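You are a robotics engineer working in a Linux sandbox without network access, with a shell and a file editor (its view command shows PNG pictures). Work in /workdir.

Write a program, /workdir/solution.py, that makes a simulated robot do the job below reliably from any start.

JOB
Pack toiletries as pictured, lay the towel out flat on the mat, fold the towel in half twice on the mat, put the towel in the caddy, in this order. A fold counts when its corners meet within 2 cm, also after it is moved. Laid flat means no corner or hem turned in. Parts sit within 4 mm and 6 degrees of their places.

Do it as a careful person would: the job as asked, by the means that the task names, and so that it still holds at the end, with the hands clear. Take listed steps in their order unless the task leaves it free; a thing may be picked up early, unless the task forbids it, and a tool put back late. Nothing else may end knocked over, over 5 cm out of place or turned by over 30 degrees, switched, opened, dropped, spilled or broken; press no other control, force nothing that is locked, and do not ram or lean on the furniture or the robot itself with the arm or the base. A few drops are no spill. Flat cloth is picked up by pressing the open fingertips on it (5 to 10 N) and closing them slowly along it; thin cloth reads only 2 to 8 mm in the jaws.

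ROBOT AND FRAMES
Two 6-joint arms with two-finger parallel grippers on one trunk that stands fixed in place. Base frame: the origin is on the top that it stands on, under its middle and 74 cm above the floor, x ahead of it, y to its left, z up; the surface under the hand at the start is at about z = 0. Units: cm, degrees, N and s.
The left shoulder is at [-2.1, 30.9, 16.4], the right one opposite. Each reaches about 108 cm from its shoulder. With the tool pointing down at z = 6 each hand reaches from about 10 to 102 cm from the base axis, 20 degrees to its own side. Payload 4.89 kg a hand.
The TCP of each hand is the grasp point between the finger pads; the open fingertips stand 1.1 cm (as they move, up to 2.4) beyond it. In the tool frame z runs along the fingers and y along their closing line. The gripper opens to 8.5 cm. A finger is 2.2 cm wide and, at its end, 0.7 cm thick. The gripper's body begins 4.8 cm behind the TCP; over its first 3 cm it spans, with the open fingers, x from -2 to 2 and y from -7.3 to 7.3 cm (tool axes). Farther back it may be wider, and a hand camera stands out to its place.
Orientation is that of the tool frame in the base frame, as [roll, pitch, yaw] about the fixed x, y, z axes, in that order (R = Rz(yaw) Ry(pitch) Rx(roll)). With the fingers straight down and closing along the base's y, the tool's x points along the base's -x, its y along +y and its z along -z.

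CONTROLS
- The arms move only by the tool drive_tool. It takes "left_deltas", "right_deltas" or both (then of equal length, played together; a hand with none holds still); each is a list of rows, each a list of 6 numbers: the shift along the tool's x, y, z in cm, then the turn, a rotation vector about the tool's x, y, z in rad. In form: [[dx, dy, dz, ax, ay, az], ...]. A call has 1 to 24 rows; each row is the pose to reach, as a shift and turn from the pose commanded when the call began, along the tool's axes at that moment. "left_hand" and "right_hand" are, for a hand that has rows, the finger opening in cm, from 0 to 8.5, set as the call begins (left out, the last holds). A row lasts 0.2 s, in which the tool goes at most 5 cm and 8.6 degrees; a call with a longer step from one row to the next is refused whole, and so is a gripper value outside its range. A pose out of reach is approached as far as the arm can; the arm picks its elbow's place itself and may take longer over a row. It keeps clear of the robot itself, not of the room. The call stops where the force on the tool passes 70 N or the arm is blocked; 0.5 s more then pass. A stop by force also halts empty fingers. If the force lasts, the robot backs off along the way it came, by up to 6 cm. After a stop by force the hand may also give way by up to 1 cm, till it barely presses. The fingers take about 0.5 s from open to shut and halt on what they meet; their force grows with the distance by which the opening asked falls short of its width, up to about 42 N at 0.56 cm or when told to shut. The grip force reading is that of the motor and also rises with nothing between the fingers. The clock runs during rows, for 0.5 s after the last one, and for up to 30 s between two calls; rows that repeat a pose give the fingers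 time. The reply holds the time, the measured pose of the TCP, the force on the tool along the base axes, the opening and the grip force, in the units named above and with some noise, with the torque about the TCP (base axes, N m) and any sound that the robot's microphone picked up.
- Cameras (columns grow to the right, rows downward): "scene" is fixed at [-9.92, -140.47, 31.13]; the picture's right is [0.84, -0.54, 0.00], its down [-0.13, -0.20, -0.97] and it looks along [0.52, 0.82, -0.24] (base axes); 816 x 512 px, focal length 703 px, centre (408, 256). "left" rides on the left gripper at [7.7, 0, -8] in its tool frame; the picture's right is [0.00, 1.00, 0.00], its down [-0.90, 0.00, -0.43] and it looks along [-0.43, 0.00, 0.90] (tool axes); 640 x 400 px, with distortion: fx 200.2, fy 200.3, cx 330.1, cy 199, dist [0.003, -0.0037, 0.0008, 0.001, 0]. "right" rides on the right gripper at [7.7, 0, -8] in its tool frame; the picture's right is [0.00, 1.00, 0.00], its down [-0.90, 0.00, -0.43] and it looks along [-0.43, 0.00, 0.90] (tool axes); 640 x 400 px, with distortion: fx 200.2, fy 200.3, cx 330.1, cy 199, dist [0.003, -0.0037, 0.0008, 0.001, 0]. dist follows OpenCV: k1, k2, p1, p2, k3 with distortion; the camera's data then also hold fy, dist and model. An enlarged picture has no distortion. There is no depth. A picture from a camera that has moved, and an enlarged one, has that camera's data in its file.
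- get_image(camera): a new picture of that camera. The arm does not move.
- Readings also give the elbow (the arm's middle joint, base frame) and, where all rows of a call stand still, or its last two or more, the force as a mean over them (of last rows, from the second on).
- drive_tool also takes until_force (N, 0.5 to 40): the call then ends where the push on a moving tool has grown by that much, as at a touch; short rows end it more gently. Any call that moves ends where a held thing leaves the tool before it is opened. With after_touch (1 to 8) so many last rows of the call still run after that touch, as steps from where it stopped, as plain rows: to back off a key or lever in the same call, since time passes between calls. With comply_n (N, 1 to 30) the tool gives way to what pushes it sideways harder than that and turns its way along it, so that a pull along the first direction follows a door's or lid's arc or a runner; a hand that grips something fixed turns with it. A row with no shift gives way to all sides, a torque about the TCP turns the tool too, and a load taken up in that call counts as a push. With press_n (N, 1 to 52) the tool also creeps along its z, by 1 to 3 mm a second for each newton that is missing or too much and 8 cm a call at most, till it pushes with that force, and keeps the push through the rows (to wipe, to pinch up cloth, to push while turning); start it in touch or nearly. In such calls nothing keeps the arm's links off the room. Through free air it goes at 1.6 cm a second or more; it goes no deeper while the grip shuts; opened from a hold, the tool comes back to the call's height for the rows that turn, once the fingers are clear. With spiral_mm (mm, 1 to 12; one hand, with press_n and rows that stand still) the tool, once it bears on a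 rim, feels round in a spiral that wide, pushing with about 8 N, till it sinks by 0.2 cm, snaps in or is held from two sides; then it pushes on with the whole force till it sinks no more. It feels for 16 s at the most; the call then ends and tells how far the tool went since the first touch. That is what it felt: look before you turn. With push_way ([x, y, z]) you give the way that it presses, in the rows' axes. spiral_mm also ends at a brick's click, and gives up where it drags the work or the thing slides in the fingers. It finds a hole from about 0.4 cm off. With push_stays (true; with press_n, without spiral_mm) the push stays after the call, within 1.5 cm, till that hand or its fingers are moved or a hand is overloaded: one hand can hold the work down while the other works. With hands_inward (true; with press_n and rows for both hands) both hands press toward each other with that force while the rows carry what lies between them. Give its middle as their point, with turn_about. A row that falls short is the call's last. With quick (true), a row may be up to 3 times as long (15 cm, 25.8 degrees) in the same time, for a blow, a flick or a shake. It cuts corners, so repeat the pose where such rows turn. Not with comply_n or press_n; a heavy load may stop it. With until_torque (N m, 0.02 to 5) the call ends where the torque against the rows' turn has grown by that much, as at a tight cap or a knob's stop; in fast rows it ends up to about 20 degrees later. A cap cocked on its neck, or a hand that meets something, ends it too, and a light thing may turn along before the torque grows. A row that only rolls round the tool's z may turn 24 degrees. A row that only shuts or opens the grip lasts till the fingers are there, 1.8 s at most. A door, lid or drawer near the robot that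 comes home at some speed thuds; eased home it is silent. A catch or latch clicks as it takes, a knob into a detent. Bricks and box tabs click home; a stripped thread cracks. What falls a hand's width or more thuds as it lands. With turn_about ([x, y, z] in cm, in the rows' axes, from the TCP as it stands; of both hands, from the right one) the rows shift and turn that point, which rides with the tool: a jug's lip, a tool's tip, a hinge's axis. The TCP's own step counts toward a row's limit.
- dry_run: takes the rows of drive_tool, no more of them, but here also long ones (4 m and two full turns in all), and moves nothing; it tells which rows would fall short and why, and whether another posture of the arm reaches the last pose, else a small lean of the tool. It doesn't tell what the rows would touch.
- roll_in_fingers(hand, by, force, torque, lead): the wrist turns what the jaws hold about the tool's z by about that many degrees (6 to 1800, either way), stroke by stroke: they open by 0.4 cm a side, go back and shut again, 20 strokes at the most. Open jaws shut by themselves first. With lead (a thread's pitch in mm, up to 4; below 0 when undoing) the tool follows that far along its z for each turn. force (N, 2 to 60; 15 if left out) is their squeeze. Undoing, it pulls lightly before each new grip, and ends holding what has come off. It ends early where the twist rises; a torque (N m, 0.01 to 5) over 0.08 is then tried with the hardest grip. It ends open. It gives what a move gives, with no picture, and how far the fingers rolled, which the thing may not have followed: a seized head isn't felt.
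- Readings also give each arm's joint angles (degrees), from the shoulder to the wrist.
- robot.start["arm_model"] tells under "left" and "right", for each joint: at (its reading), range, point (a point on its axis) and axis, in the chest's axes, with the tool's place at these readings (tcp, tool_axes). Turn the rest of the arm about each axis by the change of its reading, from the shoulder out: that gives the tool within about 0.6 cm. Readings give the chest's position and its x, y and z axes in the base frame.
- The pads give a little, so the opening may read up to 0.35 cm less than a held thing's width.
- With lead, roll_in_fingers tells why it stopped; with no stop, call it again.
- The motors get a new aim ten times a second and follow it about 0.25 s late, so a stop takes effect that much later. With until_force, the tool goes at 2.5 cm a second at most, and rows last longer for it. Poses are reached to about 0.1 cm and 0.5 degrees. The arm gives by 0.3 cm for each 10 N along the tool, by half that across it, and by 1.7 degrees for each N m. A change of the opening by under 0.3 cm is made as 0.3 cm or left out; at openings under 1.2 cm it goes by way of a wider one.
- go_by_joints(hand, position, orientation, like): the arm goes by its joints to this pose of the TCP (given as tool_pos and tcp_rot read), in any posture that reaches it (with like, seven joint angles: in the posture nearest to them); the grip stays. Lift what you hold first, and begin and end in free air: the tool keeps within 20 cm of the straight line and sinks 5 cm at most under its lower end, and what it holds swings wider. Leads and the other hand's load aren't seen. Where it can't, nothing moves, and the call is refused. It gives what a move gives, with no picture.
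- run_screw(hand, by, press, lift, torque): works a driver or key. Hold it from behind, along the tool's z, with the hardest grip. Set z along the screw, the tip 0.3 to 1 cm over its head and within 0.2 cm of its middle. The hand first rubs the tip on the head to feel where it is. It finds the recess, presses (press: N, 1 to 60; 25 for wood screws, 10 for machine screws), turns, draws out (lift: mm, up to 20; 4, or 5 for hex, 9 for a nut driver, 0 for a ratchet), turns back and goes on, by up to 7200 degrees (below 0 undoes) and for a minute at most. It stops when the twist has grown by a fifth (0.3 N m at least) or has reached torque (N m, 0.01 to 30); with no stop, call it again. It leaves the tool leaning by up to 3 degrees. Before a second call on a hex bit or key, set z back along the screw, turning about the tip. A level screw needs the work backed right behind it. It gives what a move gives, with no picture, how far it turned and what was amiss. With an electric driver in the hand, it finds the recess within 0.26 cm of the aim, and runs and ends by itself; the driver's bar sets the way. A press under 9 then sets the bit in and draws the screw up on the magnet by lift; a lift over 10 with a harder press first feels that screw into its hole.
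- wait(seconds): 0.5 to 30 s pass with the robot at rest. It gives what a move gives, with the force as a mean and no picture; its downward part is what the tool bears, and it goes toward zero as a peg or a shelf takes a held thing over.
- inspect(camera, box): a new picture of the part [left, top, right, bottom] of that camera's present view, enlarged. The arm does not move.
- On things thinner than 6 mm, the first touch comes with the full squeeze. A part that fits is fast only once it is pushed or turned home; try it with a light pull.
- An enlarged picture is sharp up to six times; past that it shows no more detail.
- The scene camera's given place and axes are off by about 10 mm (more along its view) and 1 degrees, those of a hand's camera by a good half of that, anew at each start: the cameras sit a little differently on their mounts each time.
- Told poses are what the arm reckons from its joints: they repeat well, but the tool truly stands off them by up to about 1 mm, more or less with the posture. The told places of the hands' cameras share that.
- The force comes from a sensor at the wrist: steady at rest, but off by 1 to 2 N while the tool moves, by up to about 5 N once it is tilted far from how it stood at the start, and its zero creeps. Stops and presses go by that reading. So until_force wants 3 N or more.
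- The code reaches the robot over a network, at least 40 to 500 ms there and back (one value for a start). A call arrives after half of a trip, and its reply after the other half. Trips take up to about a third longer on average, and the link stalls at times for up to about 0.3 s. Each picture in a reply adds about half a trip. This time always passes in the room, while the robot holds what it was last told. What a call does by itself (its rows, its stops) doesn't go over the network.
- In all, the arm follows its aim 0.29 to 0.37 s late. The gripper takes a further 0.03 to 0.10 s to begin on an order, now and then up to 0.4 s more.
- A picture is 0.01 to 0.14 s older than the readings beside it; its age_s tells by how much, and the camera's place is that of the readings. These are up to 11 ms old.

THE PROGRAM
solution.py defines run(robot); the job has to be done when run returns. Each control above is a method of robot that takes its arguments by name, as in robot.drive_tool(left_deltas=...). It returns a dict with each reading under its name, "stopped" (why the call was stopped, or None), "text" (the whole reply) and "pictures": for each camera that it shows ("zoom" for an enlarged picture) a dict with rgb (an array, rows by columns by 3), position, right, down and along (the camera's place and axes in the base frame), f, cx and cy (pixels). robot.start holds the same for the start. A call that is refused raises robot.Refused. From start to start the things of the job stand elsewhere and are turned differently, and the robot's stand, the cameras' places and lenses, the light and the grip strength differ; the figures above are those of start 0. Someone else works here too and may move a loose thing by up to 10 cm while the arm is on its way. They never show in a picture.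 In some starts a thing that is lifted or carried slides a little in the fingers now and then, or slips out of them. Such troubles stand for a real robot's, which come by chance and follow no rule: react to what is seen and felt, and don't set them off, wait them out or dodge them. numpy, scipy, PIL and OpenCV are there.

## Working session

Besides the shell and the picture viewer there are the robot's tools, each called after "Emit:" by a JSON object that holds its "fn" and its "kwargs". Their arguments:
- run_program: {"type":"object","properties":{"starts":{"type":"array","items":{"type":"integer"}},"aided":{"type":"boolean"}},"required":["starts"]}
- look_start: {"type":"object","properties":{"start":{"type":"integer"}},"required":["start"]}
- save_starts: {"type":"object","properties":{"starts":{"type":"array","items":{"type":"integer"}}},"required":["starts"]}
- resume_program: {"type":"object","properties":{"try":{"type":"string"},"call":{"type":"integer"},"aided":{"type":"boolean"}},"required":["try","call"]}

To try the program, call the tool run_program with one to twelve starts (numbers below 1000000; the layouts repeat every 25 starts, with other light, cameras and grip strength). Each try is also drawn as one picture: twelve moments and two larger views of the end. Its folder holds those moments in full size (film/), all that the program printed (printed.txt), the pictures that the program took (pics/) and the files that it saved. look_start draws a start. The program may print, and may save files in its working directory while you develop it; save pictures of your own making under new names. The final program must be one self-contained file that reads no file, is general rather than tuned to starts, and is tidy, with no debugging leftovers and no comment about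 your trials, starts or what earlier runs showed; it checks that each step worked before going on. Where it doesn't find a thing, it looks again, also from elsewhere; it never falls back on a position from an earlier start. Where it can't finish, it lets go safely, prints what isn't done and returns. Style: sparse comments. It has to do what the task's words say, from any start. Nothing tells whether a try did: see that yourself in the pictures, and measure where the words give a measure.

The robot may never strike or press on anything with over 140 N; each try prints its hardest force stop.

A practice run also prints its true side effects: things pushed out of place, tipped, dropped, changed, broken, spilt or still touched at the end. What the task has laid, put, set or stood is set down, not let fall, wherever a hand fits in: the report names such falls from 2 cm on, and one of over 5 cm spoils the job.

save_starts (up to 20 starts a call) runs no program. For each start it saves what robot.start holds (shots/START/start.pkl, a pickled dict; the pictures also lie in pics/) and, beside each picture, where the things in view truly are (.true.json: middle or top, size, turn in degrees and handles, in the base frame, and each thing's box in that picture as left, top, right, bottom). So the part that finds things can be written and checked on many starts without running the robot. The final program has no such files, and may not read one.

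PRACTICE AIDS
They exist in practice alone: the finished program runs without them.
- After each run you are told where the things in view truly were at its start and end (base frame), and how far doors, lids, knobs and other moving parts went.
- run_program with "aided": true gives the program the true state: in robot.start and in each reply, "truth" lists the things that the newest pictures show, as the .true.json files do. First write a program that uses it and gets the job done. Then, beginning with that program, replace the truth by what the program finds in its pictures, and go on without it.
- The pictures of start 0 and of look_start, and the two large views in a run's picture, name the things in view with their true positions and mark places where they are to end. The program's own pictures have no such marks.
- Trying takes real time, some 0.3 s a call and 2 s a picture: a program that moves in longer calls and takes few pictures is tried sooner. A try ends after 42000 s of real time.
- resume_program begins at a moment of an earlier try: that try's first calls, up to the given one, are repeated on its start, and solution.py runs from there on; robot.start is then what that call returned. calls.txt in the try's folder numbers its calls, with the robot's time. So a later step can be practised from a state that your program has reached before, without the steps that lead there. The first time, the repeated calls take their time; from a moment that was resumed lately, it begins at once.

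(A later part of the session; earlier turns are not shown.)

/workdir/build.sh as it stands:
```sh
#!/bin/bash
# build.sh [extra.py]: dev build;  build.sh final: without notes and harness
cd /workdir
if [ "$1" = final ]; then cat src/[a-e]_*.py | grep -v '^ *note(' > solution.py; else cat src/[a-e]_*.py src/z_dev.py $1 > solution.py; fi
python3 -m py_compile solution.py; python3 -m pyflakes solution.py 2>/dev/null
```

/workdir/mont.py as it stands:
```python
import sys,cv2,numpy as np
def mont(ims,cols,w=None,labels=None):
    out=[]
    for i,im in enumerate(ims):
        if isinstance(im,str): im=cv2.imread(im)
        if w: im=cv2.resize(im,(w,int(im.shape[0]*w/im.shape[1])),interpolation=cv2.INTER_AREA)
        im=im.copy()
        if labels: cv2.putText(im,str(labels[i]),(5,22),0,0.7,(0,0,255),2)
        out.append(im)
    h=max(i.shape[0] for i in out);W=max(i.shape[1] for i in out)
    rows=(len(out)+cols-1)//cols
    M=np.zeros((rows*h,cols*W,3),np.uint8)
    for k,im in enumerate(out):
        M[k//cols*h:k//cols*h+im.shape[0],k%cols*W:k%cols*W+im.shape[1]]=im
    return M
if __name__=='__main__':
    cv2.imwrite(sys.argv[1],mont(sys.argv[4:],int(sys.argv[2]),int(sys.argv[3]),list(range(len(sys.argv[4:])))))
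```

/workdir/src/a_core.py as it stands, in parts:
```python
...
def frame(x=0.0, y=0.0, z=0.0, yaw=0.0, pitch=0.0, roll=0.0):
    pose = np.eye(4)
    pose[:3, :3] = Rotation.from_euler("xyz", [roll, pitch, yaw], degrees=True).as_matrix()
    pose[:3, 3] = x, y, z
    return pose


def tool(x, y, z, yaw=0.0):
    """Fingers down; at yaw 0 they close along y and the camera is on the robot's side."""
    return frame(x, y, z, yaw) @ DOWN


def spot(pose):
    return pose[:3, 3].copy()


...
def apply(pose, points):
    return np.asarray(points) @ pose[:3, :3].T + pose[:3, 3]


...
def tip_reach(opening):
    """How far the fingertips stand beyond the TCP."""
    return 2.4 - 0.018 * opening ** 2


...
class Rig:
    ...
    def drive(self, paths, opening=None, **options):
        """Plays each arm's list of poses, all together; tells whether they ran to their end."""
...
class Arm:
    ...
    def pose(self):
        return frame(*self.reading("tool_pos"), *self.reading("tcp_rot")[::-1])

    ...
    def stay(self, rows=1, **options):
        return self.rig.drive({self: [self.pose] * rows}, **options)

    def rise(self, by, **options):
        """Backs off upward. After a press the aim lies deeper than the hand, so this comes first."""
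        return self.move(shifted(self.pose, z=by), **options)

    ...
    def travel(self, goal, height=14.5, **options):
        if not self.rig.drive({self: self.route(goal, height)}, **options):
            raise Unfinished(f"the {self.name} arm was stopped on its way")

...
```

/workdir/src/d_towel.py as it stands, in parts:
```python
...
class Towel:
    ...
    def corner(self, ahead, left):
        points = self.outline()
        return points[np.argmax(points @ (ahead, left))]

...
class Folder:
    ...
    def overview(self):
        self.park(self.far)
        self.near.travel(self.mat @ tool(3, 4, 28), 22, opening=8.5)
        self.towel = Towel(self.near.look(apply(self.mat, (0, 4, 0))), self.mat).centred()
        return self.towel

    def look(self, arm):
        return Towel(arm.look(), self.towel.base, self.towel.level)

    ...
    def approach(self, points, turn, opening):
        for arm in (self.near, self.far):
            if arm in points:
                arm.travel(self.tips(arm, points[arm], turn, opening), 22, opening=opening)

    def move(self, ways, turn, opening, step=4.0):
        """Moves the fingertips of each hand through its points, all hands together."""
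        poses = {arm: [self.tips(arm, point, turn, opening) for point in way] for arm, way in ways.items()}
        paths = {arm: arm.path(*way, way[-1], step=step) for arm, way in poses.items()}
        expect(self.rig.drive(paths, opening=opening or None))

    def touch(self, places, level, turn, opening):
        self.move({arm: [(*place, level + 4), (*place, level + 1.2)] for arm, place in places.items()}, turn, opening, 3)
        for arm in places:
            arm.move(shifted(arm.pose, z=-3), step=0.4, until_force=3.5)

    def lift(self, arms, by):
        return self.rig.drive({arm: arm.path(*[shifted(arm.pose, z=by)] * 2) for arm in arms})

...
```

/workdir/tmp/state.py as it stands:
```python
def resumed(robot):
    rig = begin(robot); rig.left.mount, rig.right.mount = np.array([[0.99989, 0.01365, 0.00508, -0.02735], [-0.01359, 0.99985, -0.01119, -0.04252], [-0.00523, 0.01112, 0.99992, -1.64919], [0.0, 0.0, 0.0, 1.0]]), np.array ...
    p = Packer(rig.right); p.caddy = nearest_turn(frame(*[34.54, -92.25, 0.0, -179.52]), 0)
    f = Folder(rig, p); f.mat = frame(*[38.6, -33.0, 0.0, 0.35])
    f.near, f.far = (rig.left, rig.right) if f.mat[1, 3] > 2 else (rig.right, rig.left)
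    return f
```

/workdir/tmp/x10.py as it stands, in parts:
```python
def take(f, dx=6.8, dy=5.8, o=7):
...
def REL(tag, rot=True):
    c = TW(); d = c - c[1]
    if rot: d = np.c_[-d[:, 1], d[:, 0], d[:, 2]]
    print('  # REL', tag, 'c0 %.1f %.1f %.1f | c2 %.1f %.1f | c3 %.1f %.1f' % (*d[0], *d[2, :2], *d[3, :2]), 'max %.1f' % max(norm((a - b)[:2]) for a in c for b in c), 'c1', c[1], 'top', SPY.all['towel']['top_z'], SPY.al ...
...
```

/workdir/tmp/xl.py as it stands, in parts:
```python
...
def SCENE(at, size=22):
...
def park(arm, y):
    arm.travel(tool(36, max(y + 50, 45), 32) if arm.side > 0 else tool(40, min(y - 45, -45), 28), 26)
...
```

```bash
cd /workdir && for f in tmp/ids.py tmp/xl.py tmp/state.py tmp/x10.py tmp/x11.py tmp/x7.py; do echo "#### $f"; cut -c1-300 $f; done; cat sm.sh st.py tr.py mkstate.py lg.sh
```

```text
#### tmp/ids.py

_IDS = {3: [58.83, -36.65, 33.85, 53.53, 16.82, 34.38], 75: [20.66, -92.88, 26.61, 47.45, -0.98, 28.99], 23: [64.99, -41.84, 32.33, 64.53, 18.35, 26.0], 8: [20.8, -91.77, 28.44, 47.44, -2.14, 28.2], 5: [50.55, -32.16, 32.12, 58.16, 15.77, 24.13], 17: [40.41, -51.33, 33.22, 46.6, -9.15, 32.61], 26: [
def start_id(robot):
    p = np.r_[robot.start['right_tool_pos'], robot.start['left_tool_pos']]
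    return min(_IDS, key=lambda k: norm(p - _IDS[k]))
#### tmp/xl.py
def TW(): return np.array(SPY.all['towel']['own_corners'])
def TRUE(name):
    return SPY.all.get(name) or [t for t in SPY.truth if t['name'] == name][0]
def begin(robot):
    for t in robot.start.get('truth') or []:
        if 'centre' in t: SPY.all[t['name']] = t
    return Rig(robot)
def SCENE(at, size=22):
    global _SP
    if '_SP' not in globals(): _SP = SPY.get_image(camera='scene')['pictures']['scene']
    p = _SP
    d = np.array(at) - p['position']; z = d @ p['along']
    u, v = p['cx'] + p['f'] * (d @ p['right']) / z, p['cy'] + p['f'] * (d @ p['down']) / z
    H, W = p['rgb'].shape[:2]; w = min(W / 2, size * p['f'] / z); h = w * H / W
    u = np.clip(u, w, W - w); v = np.clip(v, h, H - h)
    r = SPY.inspect(camera='scene', box=[int(u - w), int(v - h), int(u + w), int(v + h)])
    pickle.dump(dict(pic=r['pictures']['zoom']), open(f'w{SPY.n:03d}_scene.pkl', 'wb'))
def go(rig, goals, step=4.0, **k):
    P = {a: a.path(*(g if isinstance(g, list) else [g]), step=step) for a, g in goals.items()}
    return rig.drive({a: p + p[-1:] for a, p in P.items()}, **k)
def pinch(rig, poses, opening, level=0.4, press=7):
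    go(rig, {a: at_height(p, level + tip_reach(opening) + 1.5) for a, p in poses.items()}, step=2.5, opening=opening)
    for a in poses: a.move(shifted(a.pose, z=-3), step=0.4, until_force=4)
    rig.drive({a: [a.pose] * 2 for a in poses}, opening=0, press_n=press)
def axes():
    c = TW(); left = unit((c[0] + c[3] - c[1] - c[2]) * (1, 1, 0)); ahead = np.cross(left, (0, 0, 1)); return c, ahead, left, bearing(ahead)
def rub(arm, at, by, yaw=0, z=None, force=2, opening=0, tag='', level=0.6):
    P = arm.within_reach(tool(*at[:2], level + 1 + tip_reach(opening), yaw)); before = TW()
    arm.travel(P, 7, opening=opening)
    if z is not None:
        arm.move(at_height(P, z + tip_reach(opening)), step=0.8)
        arm.move(shifted(at_height(P, z + tip_reach(opening)), *by[:2]), step=0.5)
    else:
        arm.move(shifted(arm.pose, z=-3), step=0.5, until_force=3)
        arm.move(shifted(arm.pose, *by[:2]), step=0.5 if norm(by) < 4 else 1.2, press_n=force)
    zz = arm.pose[2, 3] - tip_reach(opening); F = arm.reading('contact_force')
    arm.rise(3)
    note('RUB', tag, np.round(by[:2], 1), 'z', z, zz, 'F', force, F, 'moved', (TW() - before)[:, :2].round(1).tolist())
def park(arm, y):
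    arm.travel(tool(36, max(y + 50, 45), 32) if arm.side > 0 else tool(40, min(y - 45, -45), 28), 26)
def setup(robot):
    rig = begin(robot); L, R = rig.left, rig.right
    rig.drive({arm: arm.path(tool(*arm.pose[:2, 3], 38)) for arm in (L, R)})
    y = [t for t in robot.start['truth'] if t['name'] == 'mat'][0]['top'][1]
    park(L, y); R.travel(tool(40, min(y - 45, -45), 28), 38)
    return rig, y
def ends(rig, insets, opening, dx=0, alpha=0, z=8):
    L, R = rig.left, rig.right; c, ahead, left, yaw = axes()
    pts = {L: (c[0] + c[3]) / 2 - insets[0] * left, R: (c[1] + c[2]) / 2 + insets[1] * left}
    return {a: tool(*(pts[a] + dx * ahead)[:2], z, yaw - 90 * a.side + alpha) for a in (R, L)}
def flatten(rig, y):
    c, ahead, left, yaw = axes()
    P = ends(rig, (15, 2.5), 7)
    for a in P: a.travel(P[a], 24, opening=7)
    go(rig, {a: at_height(P[a], 3.4) for a in P})
    for a in P: a.move(shifted(a.pose, z=-3), step=0.4, until_force=3)
    M = frame(42, y) @ inv(frame(*c.mean(0)[:2], 0, yaw))
    go(rig, {a: M @ a.pose for a in P}, step=1.2, press_n=5)
    go(rig, {a: shifted(a.pose, z=5) for a in P})
    note('STAGE flat')
def hang_fold(rig, inset=3, opening=7, dx=0, alpha=0):
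    c, ahead, left, yaw = axes()
    P = ends(rig, (inset, inset), opening); Q = ends(rig, (inset, inset), opening, dx, alpha)
    go(rig, Q, opening=opening)
    pinch(rig, Q, opening)
    go(rig, {a: shifted(a.pose, z=0.6) for a in P})
    go(rig, {a: at_height(P[a], 17.5) for a in P}, step=1.5)
    go(rig, {a: [at_height(shifted(P[a], *x * ahead), z) for x, z in ((-11, 17.5), (-9, 15), (-3, 10), (5, 4))] for a in P}, step=1.5)
    rig.drive({a: [a.pose] * 2 for a in P}, opening=8.5)
    go(rig, {a: shifted(a.pose, z=8) for a in P}, step=2.5)
    note('STAGE once')
def hang_fold2(arm, dx=6, opening=7, dy=0, alpha=0, way=1, lean=0):
    c, ahead, left, yaw = axes()
    mid = c.mean(0) + dx * ahead + dy * left
    P = tool(*mid[:2], 9, yaw); Q = tool(*mid[:2], 9, yaw + alpha)
    arm.travel(Q, 12, opening=opening)
    pinch(arm.rig, {arm: Q}, opening, 1.0)
    arm.rise(0.6); arm.move(at_height(P, 26), step=1.5); note('STAGE hang')
    arm.move(*[turned(at_height(shifted(P, *way * x * left), z), -way * lean * k * ahead) for x, z, k in ((-13, 26, 0), (-10, 22, 0), (0, 14, .5), (11, 5, 1))], step=1.5)
    arm.look()
    arm.stay(2, opening=8.5 if not lean else 4)
    arm.move(shifted(arm.pose, *way * left * 4 * bool(lean) + (0, 0, 3)), shifted(arm.pose, z=10), step=1.5); note('STAGE twice')
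def width(arm, ahead, left, level=1.0):
    v = arm.look(); m = v.mask(TEAL); yy, xx = np.nonzero(m); p = v.ground(np.c_[xx, yy], level) - spot(arm.pose)
    s = abs(p @ left - 1 * arm.side) < 3
    return np.percentile(p[s] @ ahead, [0.2, 99.8])
def held_fold(rig, inset=0.7, opening=5, side=2.5, extra=1.5, z=5.5, lean=0):
    c, ahead, left, yaw = axes(); L, R = rig.left, rig.right
    far = {L: 3, R: 2}; near = {L: 0, R: 1}
    P = {a: tool(*(c[far[a]] - inset * ahead - side * a.side * left)[:2], 6, yaw - 90 * a.side) for a in far}
    go(rig, P, opening=opening); pinch(rig, P, opening)
    go(rig, {a: shifted(a.pose, z=0.6) for a in P})
    c = TW(); m = {a: 27.5 - (spot(a.pose) - c[near[a]]) @ ahead for a in P}; note('material', m[L], m[R])
    E = {a: c[near[a]] + (m[a] + extra) * ahead - side * a.side * left for a in P}
    rig.drive({a: [turned(p, -lean * left * (i + 1) / 20) for i, p in enumerate(arc(a.pose, frame(*E[a][:2], z), 6))] for a in P})
    note('WIDTH', width(L, ahead, left), width(R, ahead, left), 'dragged', (TW() - c)[:2, :2].round(1).tolist())
    rig.drive({a: [a.pose] for a in P}, opening=4)
    go(rig, {a: [at_height(shifted(a.pose, *-x * ahead), 4.5) for x in (2, 6)] for a in P}, step=1)
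    go(rig, {a: shifted(a.pose, z=6) for a in P})
    go(rig, {a: shifted(P[a], -18, 0, 6) for a in P})
    note('STAGE once')
def held_fold2(arm, inset=3.6, opening=5, dx=5.5, extra=2.3, z=7.5, lean=0):
    c, ahead, left, yaw = axes(); rig = arm.rig
    end = min(c[0] @ left, c[3] @ left) * left + (c[0] + c[3]) / 2 @ ahead * ahead
    P = tool(*(end + dx * ahead - inset * left)[:2], 8, yaw)
    arm.travel(P, 12, opening=opening); pinch(rig, {arm: P}, opening, 1.0); arm.rise(0.6)
    c = TW(); o = (c[1] + c[2]) / 2; m = 44 - (spot(arm.pose) - o) @ left; note('material', m)
    E = o + dx * ahead + (m + extra) * left
    rig.drive({arm: [turned(p, lean * ahead * (i + 1) / 20) for i, p in enumerate(arc(arm.pose, frame(*E[:2], z), 9))]})
    note('WIDTH', width(arm, left, ahead, 1.5), 'dragged', (TW() - c)[1:3, :2].round(1).tolist())
    arm.stay(opening=5); arm.look()
    arm.move(*[at_height(shifted(arm.pose, *-x * left), 5.6) for x in (3, 10)], step=1)
    arm.rise(8); note('STAGE twice')
def rel():
    c = TW(); return f'c1 {c[1]} rel {(c - c[1])[[0, 2, 3]].round(1).tolist()} max {max(norm((a - b)[:2]) for a in c for b in c):.1f}'
def tap(arm, way, across, beyond=0.3, opening=1.5, ks=(0, 1, 2, 3), inset=1.2):
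    c = TW()[list(ks)] * (1, 1, 0); way = np.array(way, float); across = np.array(across, float)
    at = lambda s, z: arm.within_reach(tool(*(way * s + across * ((c @ across).max() + inset))[:2], z, bearing(way)))
    s0, s1 = (c @ way).min() - 2.6, (c @ way).max() - 1.1 + beyond
    z = 0.3 + tip_reach(opening)
    arm.travel(at(s0, z + 0.5), 8, opening=opening)
    arm.move(at(s0, z), at(s1, z), step=0.5); note('TAP in ', way, rel(), arm.reading('contact_force')); arm.look()
    arm.move(at(s1 - 2, z), step=0.7); note('TAP out', rel())
#### tmp/state.py

def resumed(robot):
    rig = begin(robot); rig.left.mount, rig.right.mount = np.array([[0.99989, 0.01365, 0.00508, -0.02735], [-0.01359, 0.99985, -0.01119, -0.04252], [-0.00523, 0.01112, 0.99992, -1.64919], [0.0, 0.0, 0.0, 1.0]]), np.array([[0.99995, 0.00952, 0.00038, -0.18739], [-0.00952, 0.99995, 0.00233, 0.19164], 
    p = Packer(rig.right); p.caddy = nearest_turn(frame(*[34.54, -92.25, 0.0, -179.52]), 0)
    f = Folder(rig, p); f.mat = frame(*[38.6, -33.0, 0.0, 0.35])
    f.near, f.far = (rig.left, rig.right) if f.mat[1, 3] > 2 else (rig.right, rig.left)
    return f
#### tmp/x10.py
def take(f, dx=6.8, dy=5.8, o=7):
    arm = f.rig.right
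    f.overview(); f.park(f.rig.left)
    f.approach({arm: (*f.towel.corner(-1, -1) + (8, 6), 7)}, 0, o)
    x, y = f.look_closely(arm, (-1, -1)) + (dx, dy)
    f.pinch({arm: (x, y)}, 4, 0, o)
    f.move({arm: [(x, y + 1, 6), (x, y + 12, 22)]}, 0, 0, 2.5)
    note("STAGE hang")
    arm.travel(tool(40, f.packer.caddy[1, 3] + 22, 24))
    return arm, lambda x, z, lean: f.packer.caddy @ frame(x, -1, z, 0, lean) @ tool(0, 0, tip_reach(0), -90)
def REL(tag, rot=True):
    c = TW(); d = c - c[1]
    if rot: d = np.c_[-d[:, 1], d[:, 0], d[:, 2]]
    print('  # REL', tag, 'c0 %.1f %.1f %.1f | c2 %.1f %.1f | c3 %.1f %.1f' % (*d[0], *d[2, :2], *d[3, :2]), 'max %.1f' % max(norm((a - b)[:2]) for a in c for b in c), 'c1', c[1], 'top', SPY.all['towel']['top_z'], SPY.all['towel']['lies_open'], file=_log, flush=True)
def pat(f, x, y, o=6, force=6):
    arm = f.rig.right; P = lambda z: arm.within_reach(f.packer.caddy @ tool(x, y, z)) @ frame(z=-tip_reach(o))
    arm.move(P(6), opening=o); arm.move(P(3.5), P(0.5), step=0.5, until_force=force); arm.rise(4); REL(f'pat {x}')
#### tmp/x11.py
def dev_run(robot):
    f = resumed(robot); REL('before', False); arm, B = take(f)
    def S(z=6): SCENE(apply(f.packer.caddy, (-4, 0, z)), 16)
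    arm.travel(B(1, 20, -15), 24)
    arm.move(B(4.5, 18, -15), B(4.5, 15, -15), B(-1, 10.5, 10), B(-4.5, 7, 55), B(-4.5, 5, 55), step=1.3)
    arm.stay(2, opening=8.5)
    arm.move(arm.pose @ frame(z=-8)); REL('released')
    arm.travel(f.packer.caddy @ tool(-8, 6, 9, -90)); arm.look()
    for x in (-3, -6, -8.5, -11): pat(f, x, 2)
    arm.travel(f.packer.caddy @ tool(-8, 6, 9, -90)); arm.look()
#### tmp/x7.py
def dev_run(robot):
    note('start', start_id(robot))
    rig = Rig(robot)
    rig.drive({arm: arm.path(tool(*arm.pose[:2, 3], 38)) for arm in (rig.left, rig.right)})
    rig.left.travel(tool(36, 55, 40))
    p = Packer(rig.right); p.find_caddy()
    try: Folder(rig, p).run()
    except Unfinished as e: note('material UNFINISHED', e)
python3 st.py $1 | grep -v -E "^==" | tr '\n' ' ' | sed 's/# start/\n/g; s/  */ /g; s/# WIDTH//g; s/pinch//g; s/# material/m/g; s/\[ /[/g; s/ \]/]/g'; echo
import sys,glob,re,ast,numpy as np
for d in sorted(glob.glob('runs/%s_*'%sys.argv[1]),key=lambda s:int(s.split('start')[1].split('_')[0])):
    print('==',d); last=None
    for l in open(d+'/log.txt'):
        m=re.match(r'(\d+) ',l)
        if m: n=m.group(1)
        if l.startswith('      = towel'): last=l
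        if '# start' in l or 'WIDTH' in l or '# material' in l: print(l.strip())
        if '# STAGE' in l:
            c=np.array(ast.literal_eval(last[last.index('[['):last.index(']]')+2])); s=l.split()[-1]
            ex=''
            if s=='flat': ex='yaw %.1f mid %s'%(np.degrees(np.arctan2(*(c[0]-c[1]+c[3]-c[2])[[0,1]]*(-1,1))),c.mean(0)[:2].round(1))
            if s=='once': ex='c3-c0 %s c2-c1 %s'%((c[3]-c[0]).round(1),(c[2]-c[1]).round(1))
            if s in('twice','stowed','hang'): ex='c0 %s c2 %s c3 %s max %.1f'%((c[0]-c[1]).round(1),(c[2]-c[1]).round(1),(c[3]-c[1]).round(1),max(np.linalg.norm((a-b)[:2]) for a in c for b in c))
            print('  ',n,s,ex,last[last.index(']]')+2:].strip())
        if 'pinch' in l and "'press_n'" in l: print('     ',n,'pinch',l.split()[2],re.search(r' o=\S+',l).group(0))
        if 'STOP' in l and 'touch' not in l: print('     ',l[:40],l[l.index('STOP'):][:90].strip())
# tr.py RUN_startN FROM TO: per call, hand and corners relative to c1
import sys,re,ast,numpy as np
np.set_printoptions(precision=1,suppress=True,floatmode='fixed')
n=0;cur=''
for l in open(f'runs/{sys.argv[1]}/log.txt'):
    m=re.match(r'(\d+) (\S+) (\S) .*p=(\[.*?\]).* o=(\S+)',l)
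    if m: n=int(m.group(1)); cur=m
    if l.startswith('      = towel') and int(sys.argv[2])<=n<=int(sys.argv[3]):
        c=np.array(ast.literal_eval(l[l.index('[['):l.index(']]')+2])); p=np.array(eval(cur.group(4)))
        print(re.sub(r'\[ ','[',re.sub(' +',' ',f'{n} {cur.group(2)[:6]} o{cur.group(5)} c1 {c[1][:2]} h {p-c[1]} c0 {c[0]-c[1]} c2 {c[2]-c[1]} c3-c0 {c[3]-c[0]} top {l[l.index("]]")+2:].split()[0]}')))
# mkstate.py RUN_startN -> tmp/state.py with resumed(robot) giving a ready Folder
import sys,glob,pickle,re,numpy as np
d='runs/'+sys.argv[1]; M={h:pickle.load(open(sorted(glob.glob(f'{d}/w*_{h}.pkl'))[-1],'rb'))['mount'].round(5).tolist() for h in 'lr'}
log=open(d+'/log.txt').read()
num=lambda pat:[float(x) for x in re.findall(pat,log)[-1].split()]
open('tmp/state.py','w').write(f'''
def resumed(robot):
    rig = begin(robot); rig.left.mount, rig.right.mount = np.array({M['l']}), np.array({M['r']})
    p = Packer(rig.right); p.caddy = nearest_turn(frame(*{num(r"# calibrated [^ ]+ .(.*?)]")}), 0)
    f = Folder(rig, p); f.mat = frame(*{num(r"# left calibrated [^ ]+ .(.*?)]")})
    f.near, f.far = (rig.left, rig.right) if f.mat[1, 3] > 2 else (rig.right, rig.left)
    return f
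''')
#!/bin/bash
# lg.sh RUN FROM TO : compact log between call numbers
awk -v a=$2 -v b=$3 '/^[0-9]+ /{n=$1} /^w[0-9]+/{n=substr($1,2,3)+0} n>=a&&n<=b' runs/$1/log.txt | sed -E "s/'(right|left)_hand'/h/; s/'until_force'/uf/; s/'press_n'/pn/; s/stopped in row//; s/ +/ /g; s/, /,/g; s/-?180\.0,-?0\.[01],//; s/-?179\.[89],-?0\.[01],//" | cut -c1-${4:-200}
```

```bash
cd /workdir
cat > tmp/x12.py <<'E'
def roof(f, dx=6.9, dy=9, o=7, press=7, down=5, scene=True):
    arm = f.rig.right
    f.overview(); f.park(f.rig.left); REL('before', False)
    x, y = f.towel.corner(-1, -1) + (dx, dy)
    f.approach({arm: (x, y, 7)}, 90, o)
    f.touch({arm: (x, y)}, 2, 90, o)
    f.rig.drive({arm: [arm.pose] * 2}, opening=0, press_n=press); f.lift([arm], 0.6); REL(f'pinched {arm.opening}', False)
    f.move({arm: [(x, y, 16)]}, 90, 0, 2.5); REL('lifted', False)
    if scene: SCENE(spot(arm.pose) - (0, 0, 6), 18)
    B = lambda z, x=0, lean=0: f.packer.caddy @ frame(-4.7 + dy - 11.3 + x, 6.9 - dx, z, 0, lean) @ tool(0, 0, tip_reach(0), 0)
    arm.travel(B(16), 20); REL('over')
    if scene: SCENE(apply(f.packer.caddy, (-4, 0, 8)), 18)
    return arm, B
def finish(f, arm):
    arm.travel(f.packer.caddy @ tool(-8, 6, 9, -90)); arm.look(); REL('end')
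E
cat > tmp/x11.py <<'E'
def dev_run(robot):
    f = resumed(robot); arm, B = roof(f)
    arm.move(B(2.7), step=1.3); REL('down')
    arm.stay(3, press_n=5); SCENE(apply(f.packer.caddy, (-4, 0, 6)), 16)
    arm.stay(3, opening=7.5, press_n=5); REL('opened')
    arm.rise(8); finish(f, arm)
E
cat > xb.sh <<'E'
#!/bin/bash
cd /workdir; ./build.sh "tmp/ids.py tmp/xl.py tmp/state.py tmp/x10.py tmp/x12.py tmp/x11.py"
E
cat > rl.sh <<'E'
#!/bin/bash
cd /workdir; for d in $(ls -d runs/* | tail -${1:-1}); do echo $d; grep -E "REL|STOP|Error|Setback" $d/log.txt | grep -v touch | sed 's/  # REL //' | cut -c1-170; done
E
chmod +x xb.sh rl.sh; ./xb.sh
```

```text
(no output)
```

Emit:
{"fn": "resume_program", "kwargs": {"try": "038_start6", "call": 69, "aided": true}}

```text
start 6: the program ran to its end; ended at 202 s after 21 calls; force stops 0; side effects: none; picture: runs/042_start6/film.png
truly, at the start (base frame, cm): caddy middle [34.5, -92.2, 1.6], turned -89.0 degrees; soap dish middle [30.7, -69.4, 1.3], turned -89.0 degrees; pink soap middle [39.2, -69.3, 1.6], turned -84.0 degrees; travel shampoo middle [45.3, -77.4, 5.1], turned 1.0 degrees; soap dish lid middle [47.5, -69.3, 1.5], turned -89.0 degrees; shampoo cap middle [34.3, -77.5, 1.3], turned 91.0 degrees; towel middle [34.6, -21.3, 0.4], its own corners [[21.6, 2.2, 1.0], [19.6, -41.8, 0.4], [47.1, -44.2, 0.4], [49.1, -0.2, 0.3]], 100% lying open; mat top [38.5, -33.0, 0.2], turned -90.0 degrees; caddy top [29.8, -92.3, 0.4], turned -89.0 degrees; mosquito trap middle [47.0, 4.5, 6.8], turned -90.0 degrees; emergency lantern middle [47.3, 16.4, 7.5], turned -90.0 degrees; green lead middle [32.0, 13.8, 0.2]; yellow lead middle [22.5, 10.3, 0.2]; wifi router middle [48.1, 27.8, 7.3], turned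 -90.0 degrees; white toiletry tray middle [39.2, -71.8, 0.6], turned -89.0 degrees; green small plug middle [34.2, 28.5, 0.5], turned 0.0 degrees
truly, at the end (base frame, cm): caddy middle [34.5, -92.2, 1.6], turned -89.0 degrees; soap dish middle [30.7, -69.4, 1.3], turned -89.0 degrees; pink soap middle [39.2, -69.3, 1.6], turned -84.0 degrees; travel shampoo middle [45.3, -77.4, 5.1], turned 1.0 degrees; soap dish lid middle [47.5, -69.3, 1.5], turned -89.0 degrees; shampoo cap middle [34.3, -77.5, 1.3], turned 91.0 degrees; towel middle [28.0, -92.1, 2.5], its own corners [[20.3, -86.0, 1.3], [21.6, -96.4, 0.7], [18.5, -91.6, 0.7], [17.6, -86.3, 0.7]], 21% lying open; mat top [38.5, -33.0, 0.2], turned -90.0 degrees; caddy top [29.8, -92.3, 0.4], turned -89.0 degrees; white toiletry tray middle [39.2, -71.8, 0.6], turned -89.0 degrees; charging chart middle [63.9, 39.0, 18.7], turned -90.0 degrees; battery pack middle [47.1, 61.2, 6.9], turned -90.0 degrees; wifi router middle [48.1, 27.8, 7.3], turned -90.0 degrees; green small plug middle [34.2, 28.5, 0.5], turned 0.0 degrees; green wide plug middle [29.8, 28.7, 0.5], turned 0.0 degrees; caddy leaflet middle [64.6, -82.0, 13.3], turned -90.0 degrees
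```

```bash
cd /workdir && ./rl.sh && cat see.py | head -30 && python3 see.py '042*' 'scene|finish' 2 700
```

```text
runs/042_start6
before c0 0.5 0.0 1.8 | c2 -0.5 -0.5 | c3 1.4 -2.1 max 2.5 c1 [ 28.9 -51.    0.4] top 3.7 0.28
pinched 1.51 c0 0.6 0.7 1.8 | c2 -0.5 -0.4 | c3 1.4 -2.1 max 2.9 c1 [ 30.4 -50.7   0.4] top 5.0 0.22
lifted c0 -3.6 -0.5 5.1 | c2 -1.7 -1.1 | c3 -3.4 -2.9 max 4.5 c1 [ 36.7 -49.7   7.3] top 18.4 0.15
over c0 -4.3 0.8 5.9 | c2 -2.5 -0.5 | c3 -4.7 -2.0 max 5.1 c1 [ 20.2 -92.4   7.1] top 18.7 0.14
down c0 -9.3 -0.1 0.4 | c2 -5.2 -3.4 | c3 -8.4 -4.2 max 9.4 c1 [ 21.9 -96.6   0.7] top 6.4 0.18
opened c0 -10.4 -1.3 0.6 | c2 -4.8 -3.1 | c3 -10.1 -4.0 max 10.9 c1 [ 21.6 -96.4   0.7] top 5.5 0.21
end c0 -10.4 -1.3 0.6 | c2 -4.8 -3.1 | c3 -10.1 -4.0 max 10.9 c1 [ 21.6 -96.4   0.7] top 5.5 0.21
# see.py RUN_GLOB PATTERN [cols] [width]: montage of saved views -> tmp/m.jpg
import sys,glob,pickle,re,cv2
from mont import mont
fs=[f for f in sorted(glob.glob(f'runs/{sys.argv[1]}/w*.pkl')) if re.search(sys.argv[2],f.split('/')[-1])]
cv2.imwrite('tmp/m.jpg',mont([pickle.load(open(f,'rb'))['pic']['rgb'][...,::-1] for f in fs],int(sys.argv[3]) if len(sys.argv)>3 else 4,int(sys.argv[4]) if len(sys.argv)>4 else 480,[f.split('start')[1][:-4] for f in fs])); print(len(fs))
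4
```

View /workdir/tmp/m.jpg

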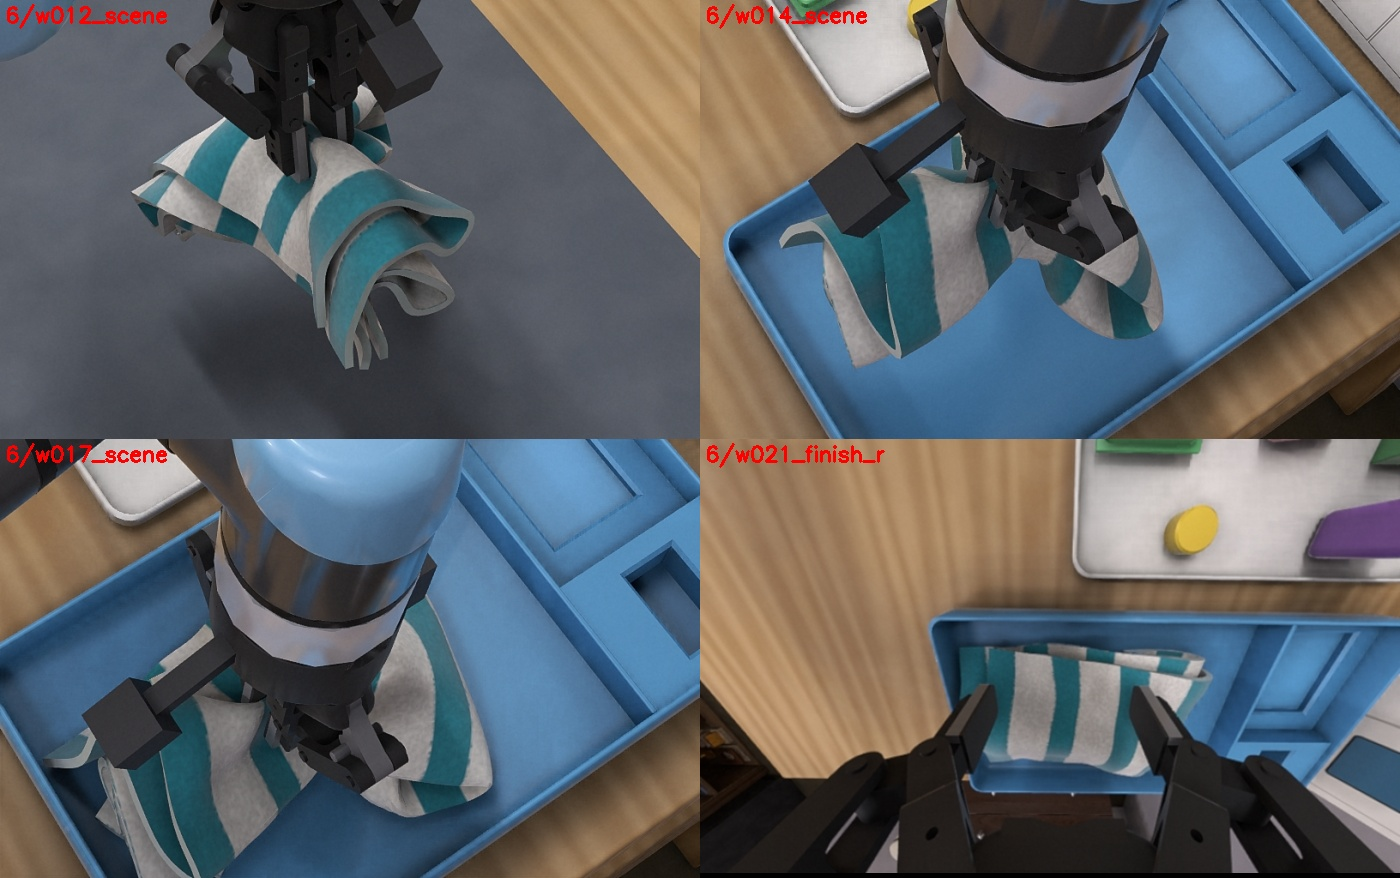

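```bash
cd /workdir && cat > tmp/x11.py <<'E'
def dev_run(robot):
    f = resumed(robot); REL('before', False); arm, B = take(f)
    def S(z=6): SCENE(apply(f.packer.caddy, (-4, 0, z)), 18)
    arm.travel(B(1, 20, 0), 24); REL('hang 0')
    arm.move(B(5, 19, 60), step=1.5); REL('hang 60'); S(10)
    arm.move(B(7, 15, 60), B(1, 10.5, 60), B(-5, 7, 55), B(-5.5, 5, 55), step=1.3); REL('down'); S()
    arm.stay(2, opening=8.5)
    arm.move(arm.pose @ frame(z=-8)); REL('released')
    finish(f, arm)
E
./xb.sh
```

```text
(no output)
```

Emit:
{"fn": "resume_program", "kwargs": {"try": "038_start6", "call": 69, "aided": true}}

```text
start 6: the program ran to its end; ended at 205 s after 22 calls; force stops 0; side effects: none; picture: runs/043_start6/film.png
truly, at the start (base frame, cm): caddy middle [34.5, -92.2, 1.6], turned -89.0 degrees; soap dish middle [30.7, -69.4, 1.3], turned -89.0 degrees; pink soap middle [39.2, -69.3, 1.6], turned -84.0 degrees; travel shampoo middle [45.3, -77.4, 5.1], turned 1.0 degrees; soap dish lid middle [47.5, -69.3, 1.5], turned -89.0 degrees; shampoo cap middle [34.3, -77.5, 1.3], turned 91.0 degrees; towel middle [34.6, -21.3, 0.4], its own corners [[21.6, 2.2, 1.0], [19.6, -41.8, 0.4], [47.1, -44.2, 0.4], [49.1, -0.2, 0.3]], 100% lying open; mat top [38.5, -33.0, 0.2], turned -90.0 degrees; caddy top [29.8, -92.3, 0.4], turned -89.0 degrees; mosquito trap middle [47.0, 4.5, 6.8], turned -90.0 degrees; emergency lantern middle [47.3, 16.4, 7.5], turned -90.0 degrees; green lead middle [32.0, 13.8, 0.2]; yellow lead middle [22.5, 10.3, 0.2]; wifi router middle [48.1, 27.8, 7.3], turned -90.0 degrees; white toiletry tray middle [39.2, -71.8, 0.6], turned -89.0 degrees; green small plug middle [34.2, 28.5, 0.5], turned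 0.0 degrees
truly, at the end (base frame, cm): caddy middle [34.5, -92.2, 1.6], turned -89.0 degrees; soap dish middle [30.7, -69.4, 1.3], turned -89.0 degrees; pink soap middle [39.2, -69.3, 1.6], turned -84.0 degrees; travel shampoo middle [45.3, -77.4, 5.1], turned 1.0 degrees; soap dish lid middle [47.5, -69.3, 1.5], turned -89.0 degrees; shampoo cap middle [34.3, -77.5, 1.3], turned 91.0 degrees; towel middle [31.0, -92.6, 2.0], its own corners [[22.0, -86.8, 2.0], [20.6, -86.9, 0.7], [21.6, -85.8, 1.3], [20.1, -88.0, 1.5]], 25% lying open; mat top [38.5, -33.0, 0.2], turned -90.0 degrees; caddy top [29.8, -92.3, 0.4], turned -89.0 degrees; white toiletry tray middle [39.2, -71.8, 0.6], turned -89.0 degrees; charging chart middle [63.9, 39.0, 18.7], turned -90.0 degrees; battery pack middle [47.1, 61.2, 6.9], turned -90.0 degrees; wifi router middle [48.1, 27.8, 7.3], turned -90.0 degrees; green small plug middle [34.2, 28.5, 0.5], turned 0.0 degrees; green wide plug middle [29.8, 28.7, 0.5], turned 0.0 degrees; caddy leaflet middle [64.6, -82.0, 13.3], turned -90.0 degrees
```

```bash
cd /workdir && ./rl.sh && python3 see.py '043*' 'scene|finish' 2 700; grep REL runs/041*/log.txt | head -2
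```

```text
runs/043_start6
before c0 0.5 0.0 1.8 | c2 -0.5 -0.5 | c3 1.4 -2.1 max 2.5 c1 [ 28.9 -51.    0.4] top 3.7 0.28
hang 0 c0 0.2 -1.1 3.9 | c2 -0.6 -0.6 | c3 1.3 -1.3 max 2.0 c1 [ 34.1 -86.1  16.2] top 23.1 0.09
hang 60 c0 -0.4 1.4 4.5 | c2 -0.7 -0.3 | c3 1.0 -1.4 max 3.1 c1 [ 36.9 -86.7  14.8] top 22.8 0.09
down c0 0.2 2.3 3.3 | c2 -0.8 0.3 | c3 1.3 -0.5 max 3.0 c1 [ 25.1 -86.1   2.7] top 8.7 0.18
released c0 -0.1 1.4 1.3 | c2 -1.1 1.0 | c3 1.1 -0.5 max 2.7 c1 [ 20.6 -86.9   0.7] top 4.7 0.25
end c0 -0.1 1.4 1.3 | c2 -1.1 1.0 | c3 1.1 -0.5 max 2.7 c1 [ 20.6 -86.9   0.7] top 4.7 0.25
3
  # REL before c0 0.5 0.0 1.8 | c2 -0.5 -0.5 | c3 1.4 -2.1 max 2.5 c1 [ 28.9 -51.    0.4] top 3.7 0.28
  # REL released c0 0.1 1.2 1.6 | c2 -1.1 2.0 | c3 1.1 -0.3 max 3.2 c1 [ 21.2 -85.4   0.7] top 4.1 0.26
```

View /workdir/tmp/m.jpg

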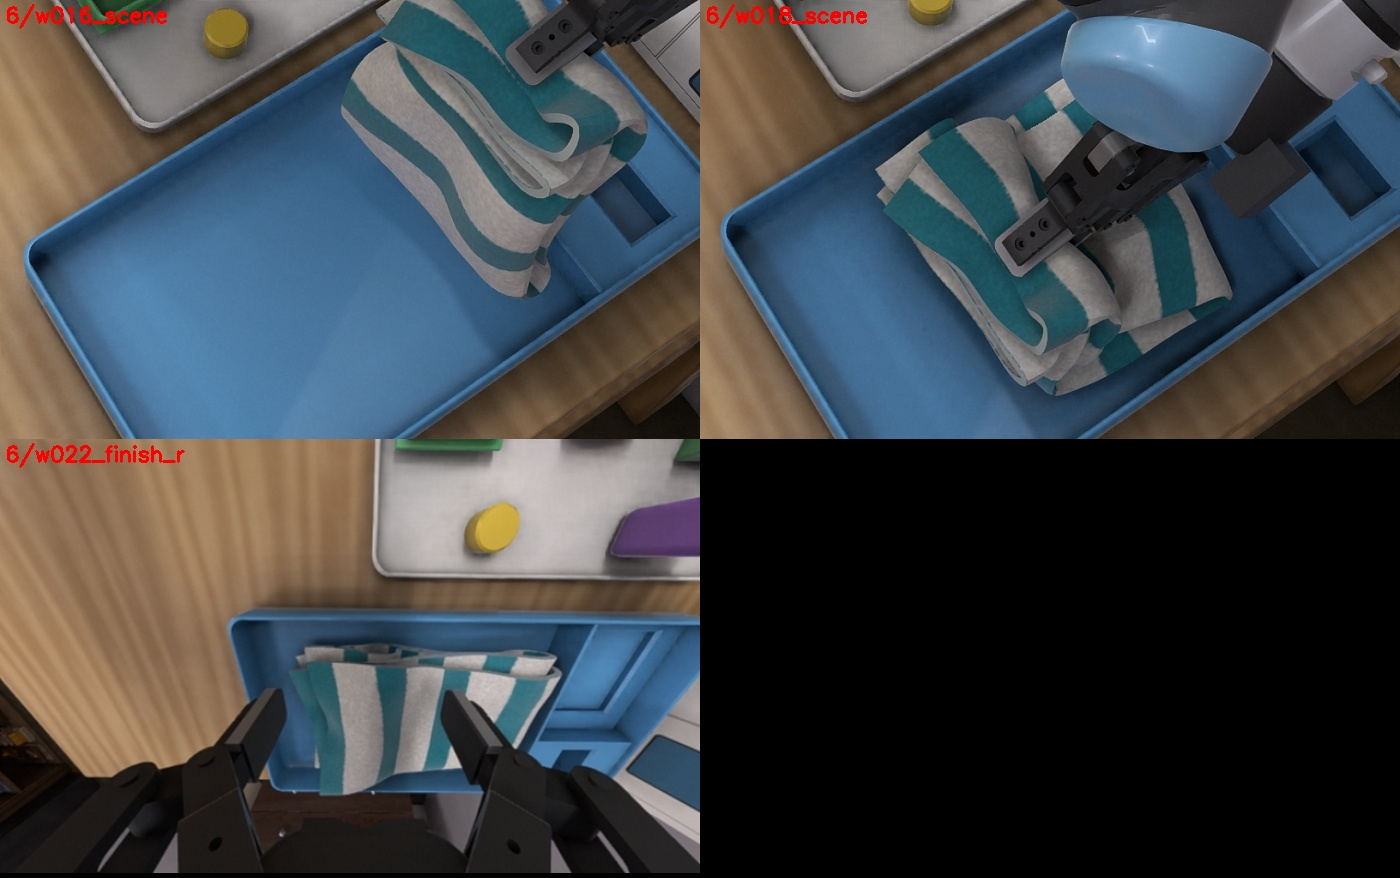

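```bash
cd /workdir && cat >> tmp/x12.py <<'E'
def sweep(f, x, y, lean0=12, lean1=4, o0=2, force=4):
    arm = f.rig.right
    def P(o, lean, z):
        return f.packer.caddy @ frame(x, y, z, 0, lean) @ frame(-o / 2 - 0.35) @ tool(0, 0, tip_reach(o), -90)
    arm.move(P(o0, lean0, 7), opening=o0); arm.move(P(o0, lean0, 4), P(o0, lean0, 0.5), step=0.5, until_force=force)
    z = arm.pose[2, 3] - P(o0, lean0, 0)[2, 3]; REL(f'pin {z:.1f}')
    for o, lean in zip(np.linspace(o0, 8.5, 6)[1:], np.linspace(lean0, lean1, 6)[1:]):
        arm.move(P(o, lean, z), opening=o)
    REL('swept'); SCENE(apply(f.packer.caddy, (-6, 0, 3)), 16)
    arm.rise(5); REL('up')
E
cat > tmp/x11.py <<'E'
def dev_run(robot):
    f = resumed(robot); REL('before', False); arm, B = take(f)
    def S(z=6): SCENE(apply(f.packer.caddy, (-4, 0, z)), 18)
    arm.travel(B(1, 20, 0), 24)
    arm.move(B(5, 19, 30), B(6.5, 15, 30), B(1, 11, 30), B(-4, 8.5, 30), step=1.3); REL('down'); S()
    arm.stay(2, opening=8.5)
    arm.move(arm.pose @ frame(z=-4)); REL('released'); S()
    sweep(f, -2.5, 2.5)
    finish(f, arm)
E
./xb.sh
```

```text
(no output)
```

Emit:
{"fn": "resume_program", "kwargs": {"try": "038_start6", "call": 69, "aided": true}}

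```text
start 6: the program ran to its end; ended at 213 s after 30 calls; force stops 0; side effects: none; picture: runs/044_start6/film.png
truly, at the start (base frame, cm): caddy middle [34.5, -92.2, 1.6], turned -89.0 degrees; soap dish middle [30.7, -69.4, 1.3], turned -89.0 degrees; pink soap middle [39.2, -69.3, 1.6], turned -84.0 degrees; travel shampoo middle [45.3, -77.4, 5.1], turned 1.0 degrees; soap dish lid middle [47.5, -69.3, 1.5], turned -89.0 degrees; shampoo cap middle [34.3, -77.5, 1.3], turned 91.0 degrees; towel middle [34.6, -21.3, 0.4], its own corners [[21.6, 2.2, 1.0], [19.6, -41.8, 0.4], [47.1, -44.2, 0.4], [49.1, -0.2, 0.3]], 100% lying open; mat top [38.5, -33.0, 0.2], turned -90.0 degrees; caddy top [29.8, -92.3, 0.4], turned -89.0 degrees; mosquito trap middle [47.0, 4.5, 6.8], turned -90.0 degrees; emergency lantern middle [47.3, 16.4, 7.5], turned -90.0 degrees; green lead middle [32.0, 13.8, 0.2]; yellow lead middle [22.5, 10.3, 0.2]; wifi router middle [48.1, 27.8, 7.3], turned -90.0 degrees; white toiletry tray middle [39.2, -71.8, 0.6], turned -89.0 degrees; green small plug middle [34.2, 28.5, 0.5], turned 0.0 degrees
truly, at the end (base frame, cm): caddy middle [34.5, -92.2, 1.6], turned -89.0 degrees; soap dish middle [30.7, -69.4, 1.3], turned -89.0 degrees; pink soap middle [39.2, -69.3, 1.6], turned -84.0 degrees; travel shampoo middle [45.3, -77.4, 5.1], turned 1.0 degrees; soap dish lid middle [47.5, -69.3, 1.5], turned -89.0 degrees; shampoo cap middle [34.3, -77.5, 1.3], turned 91.0 degrees; towel middle [29.2, -92.4, 1.6], its own corners [[19.6, -85.5, 2.4], [18.8, -86.1, 0.7], [19.7, -85.2, 1.4], [18.0, -87.0, 1.7]], 26% lying open; mat top [38.5, -33.0, 0.2], turned -90.0 degrees; caddy top [29.8, -92.3, 0.4],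 turned -89.0 degrees; white toiletry tray middle [39.2, -71.8, 0.6], turned -89.0 degrees; charging chart middle [63.9, 39.0, 18.7], turned -90.0 degrees; battery pack middle [47.1, 61.2, 6.9], turned -90.0 degrees; wifi router middle [48.1, 27.8, 7.3], turned -90.0 degrees; green small plug middle [34.2, 28.5, 0.5], turned 0.0 degrees; green wide plug middle [29.8, 28.7, 0.5], turned 0.0 degrees; caddy leaflet middle [64.6, -82.0, 13.3], turned -90.0 degrees
```

```bash
cd /workdir && ./rl.sh && python3 see.py '044*' 'scene|finish' 2 700
```

```text
runs/044_start6
before c0 0.5 0.0 1.8 | c2 -0.5 -0.5 | c3 1.4 -2.1 max 2.5 c1 [ 28.9 -51.    0.4] top 3.7 0.28
down c0 -0.0 0.7 3.9 | c2 -0.9 -0.1 | c3 1.1 -1.1 max 2.2 c1 [ 28.  -86.1   5.2] top 11.6 0.16
released c0 -0.7 0.8 1.6 | c2 -1.0 1.0 | c3 0.7 -0.8 max 2.5 c1 [ 18.8 -86.1   0.7] top 3.9 0.26
pin 2.0 c0 -0.6 0.7 1.7 | c2 -0.9 0.9 | c3 0.8 -0.9 max 2.5 c1 [ 18.8 -86.    0.7] top 3.9 0.26
swept c0 -0.6 0.8 1.7 | c2 -0.9 0.9 | c3 0.9 -0.8 max 2.5 c1 [ 18.8 -86.1   0.7] top 3.8 0.26
up c0 -0.6 0.8 1.7 | c2 -0.9 0.9 | c3 0.9 -0.8 max 2.5 c1 [ 18.8 -86.1   0.7] top 3.9 0.26
end c0 -0.6 0.8 1.7 | c2 -0.9 0.9 | c3 0.9 -0.8 max 2.5 c1 [ 18.8 -86.1   0.7] top 3.9 0.26
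4
```

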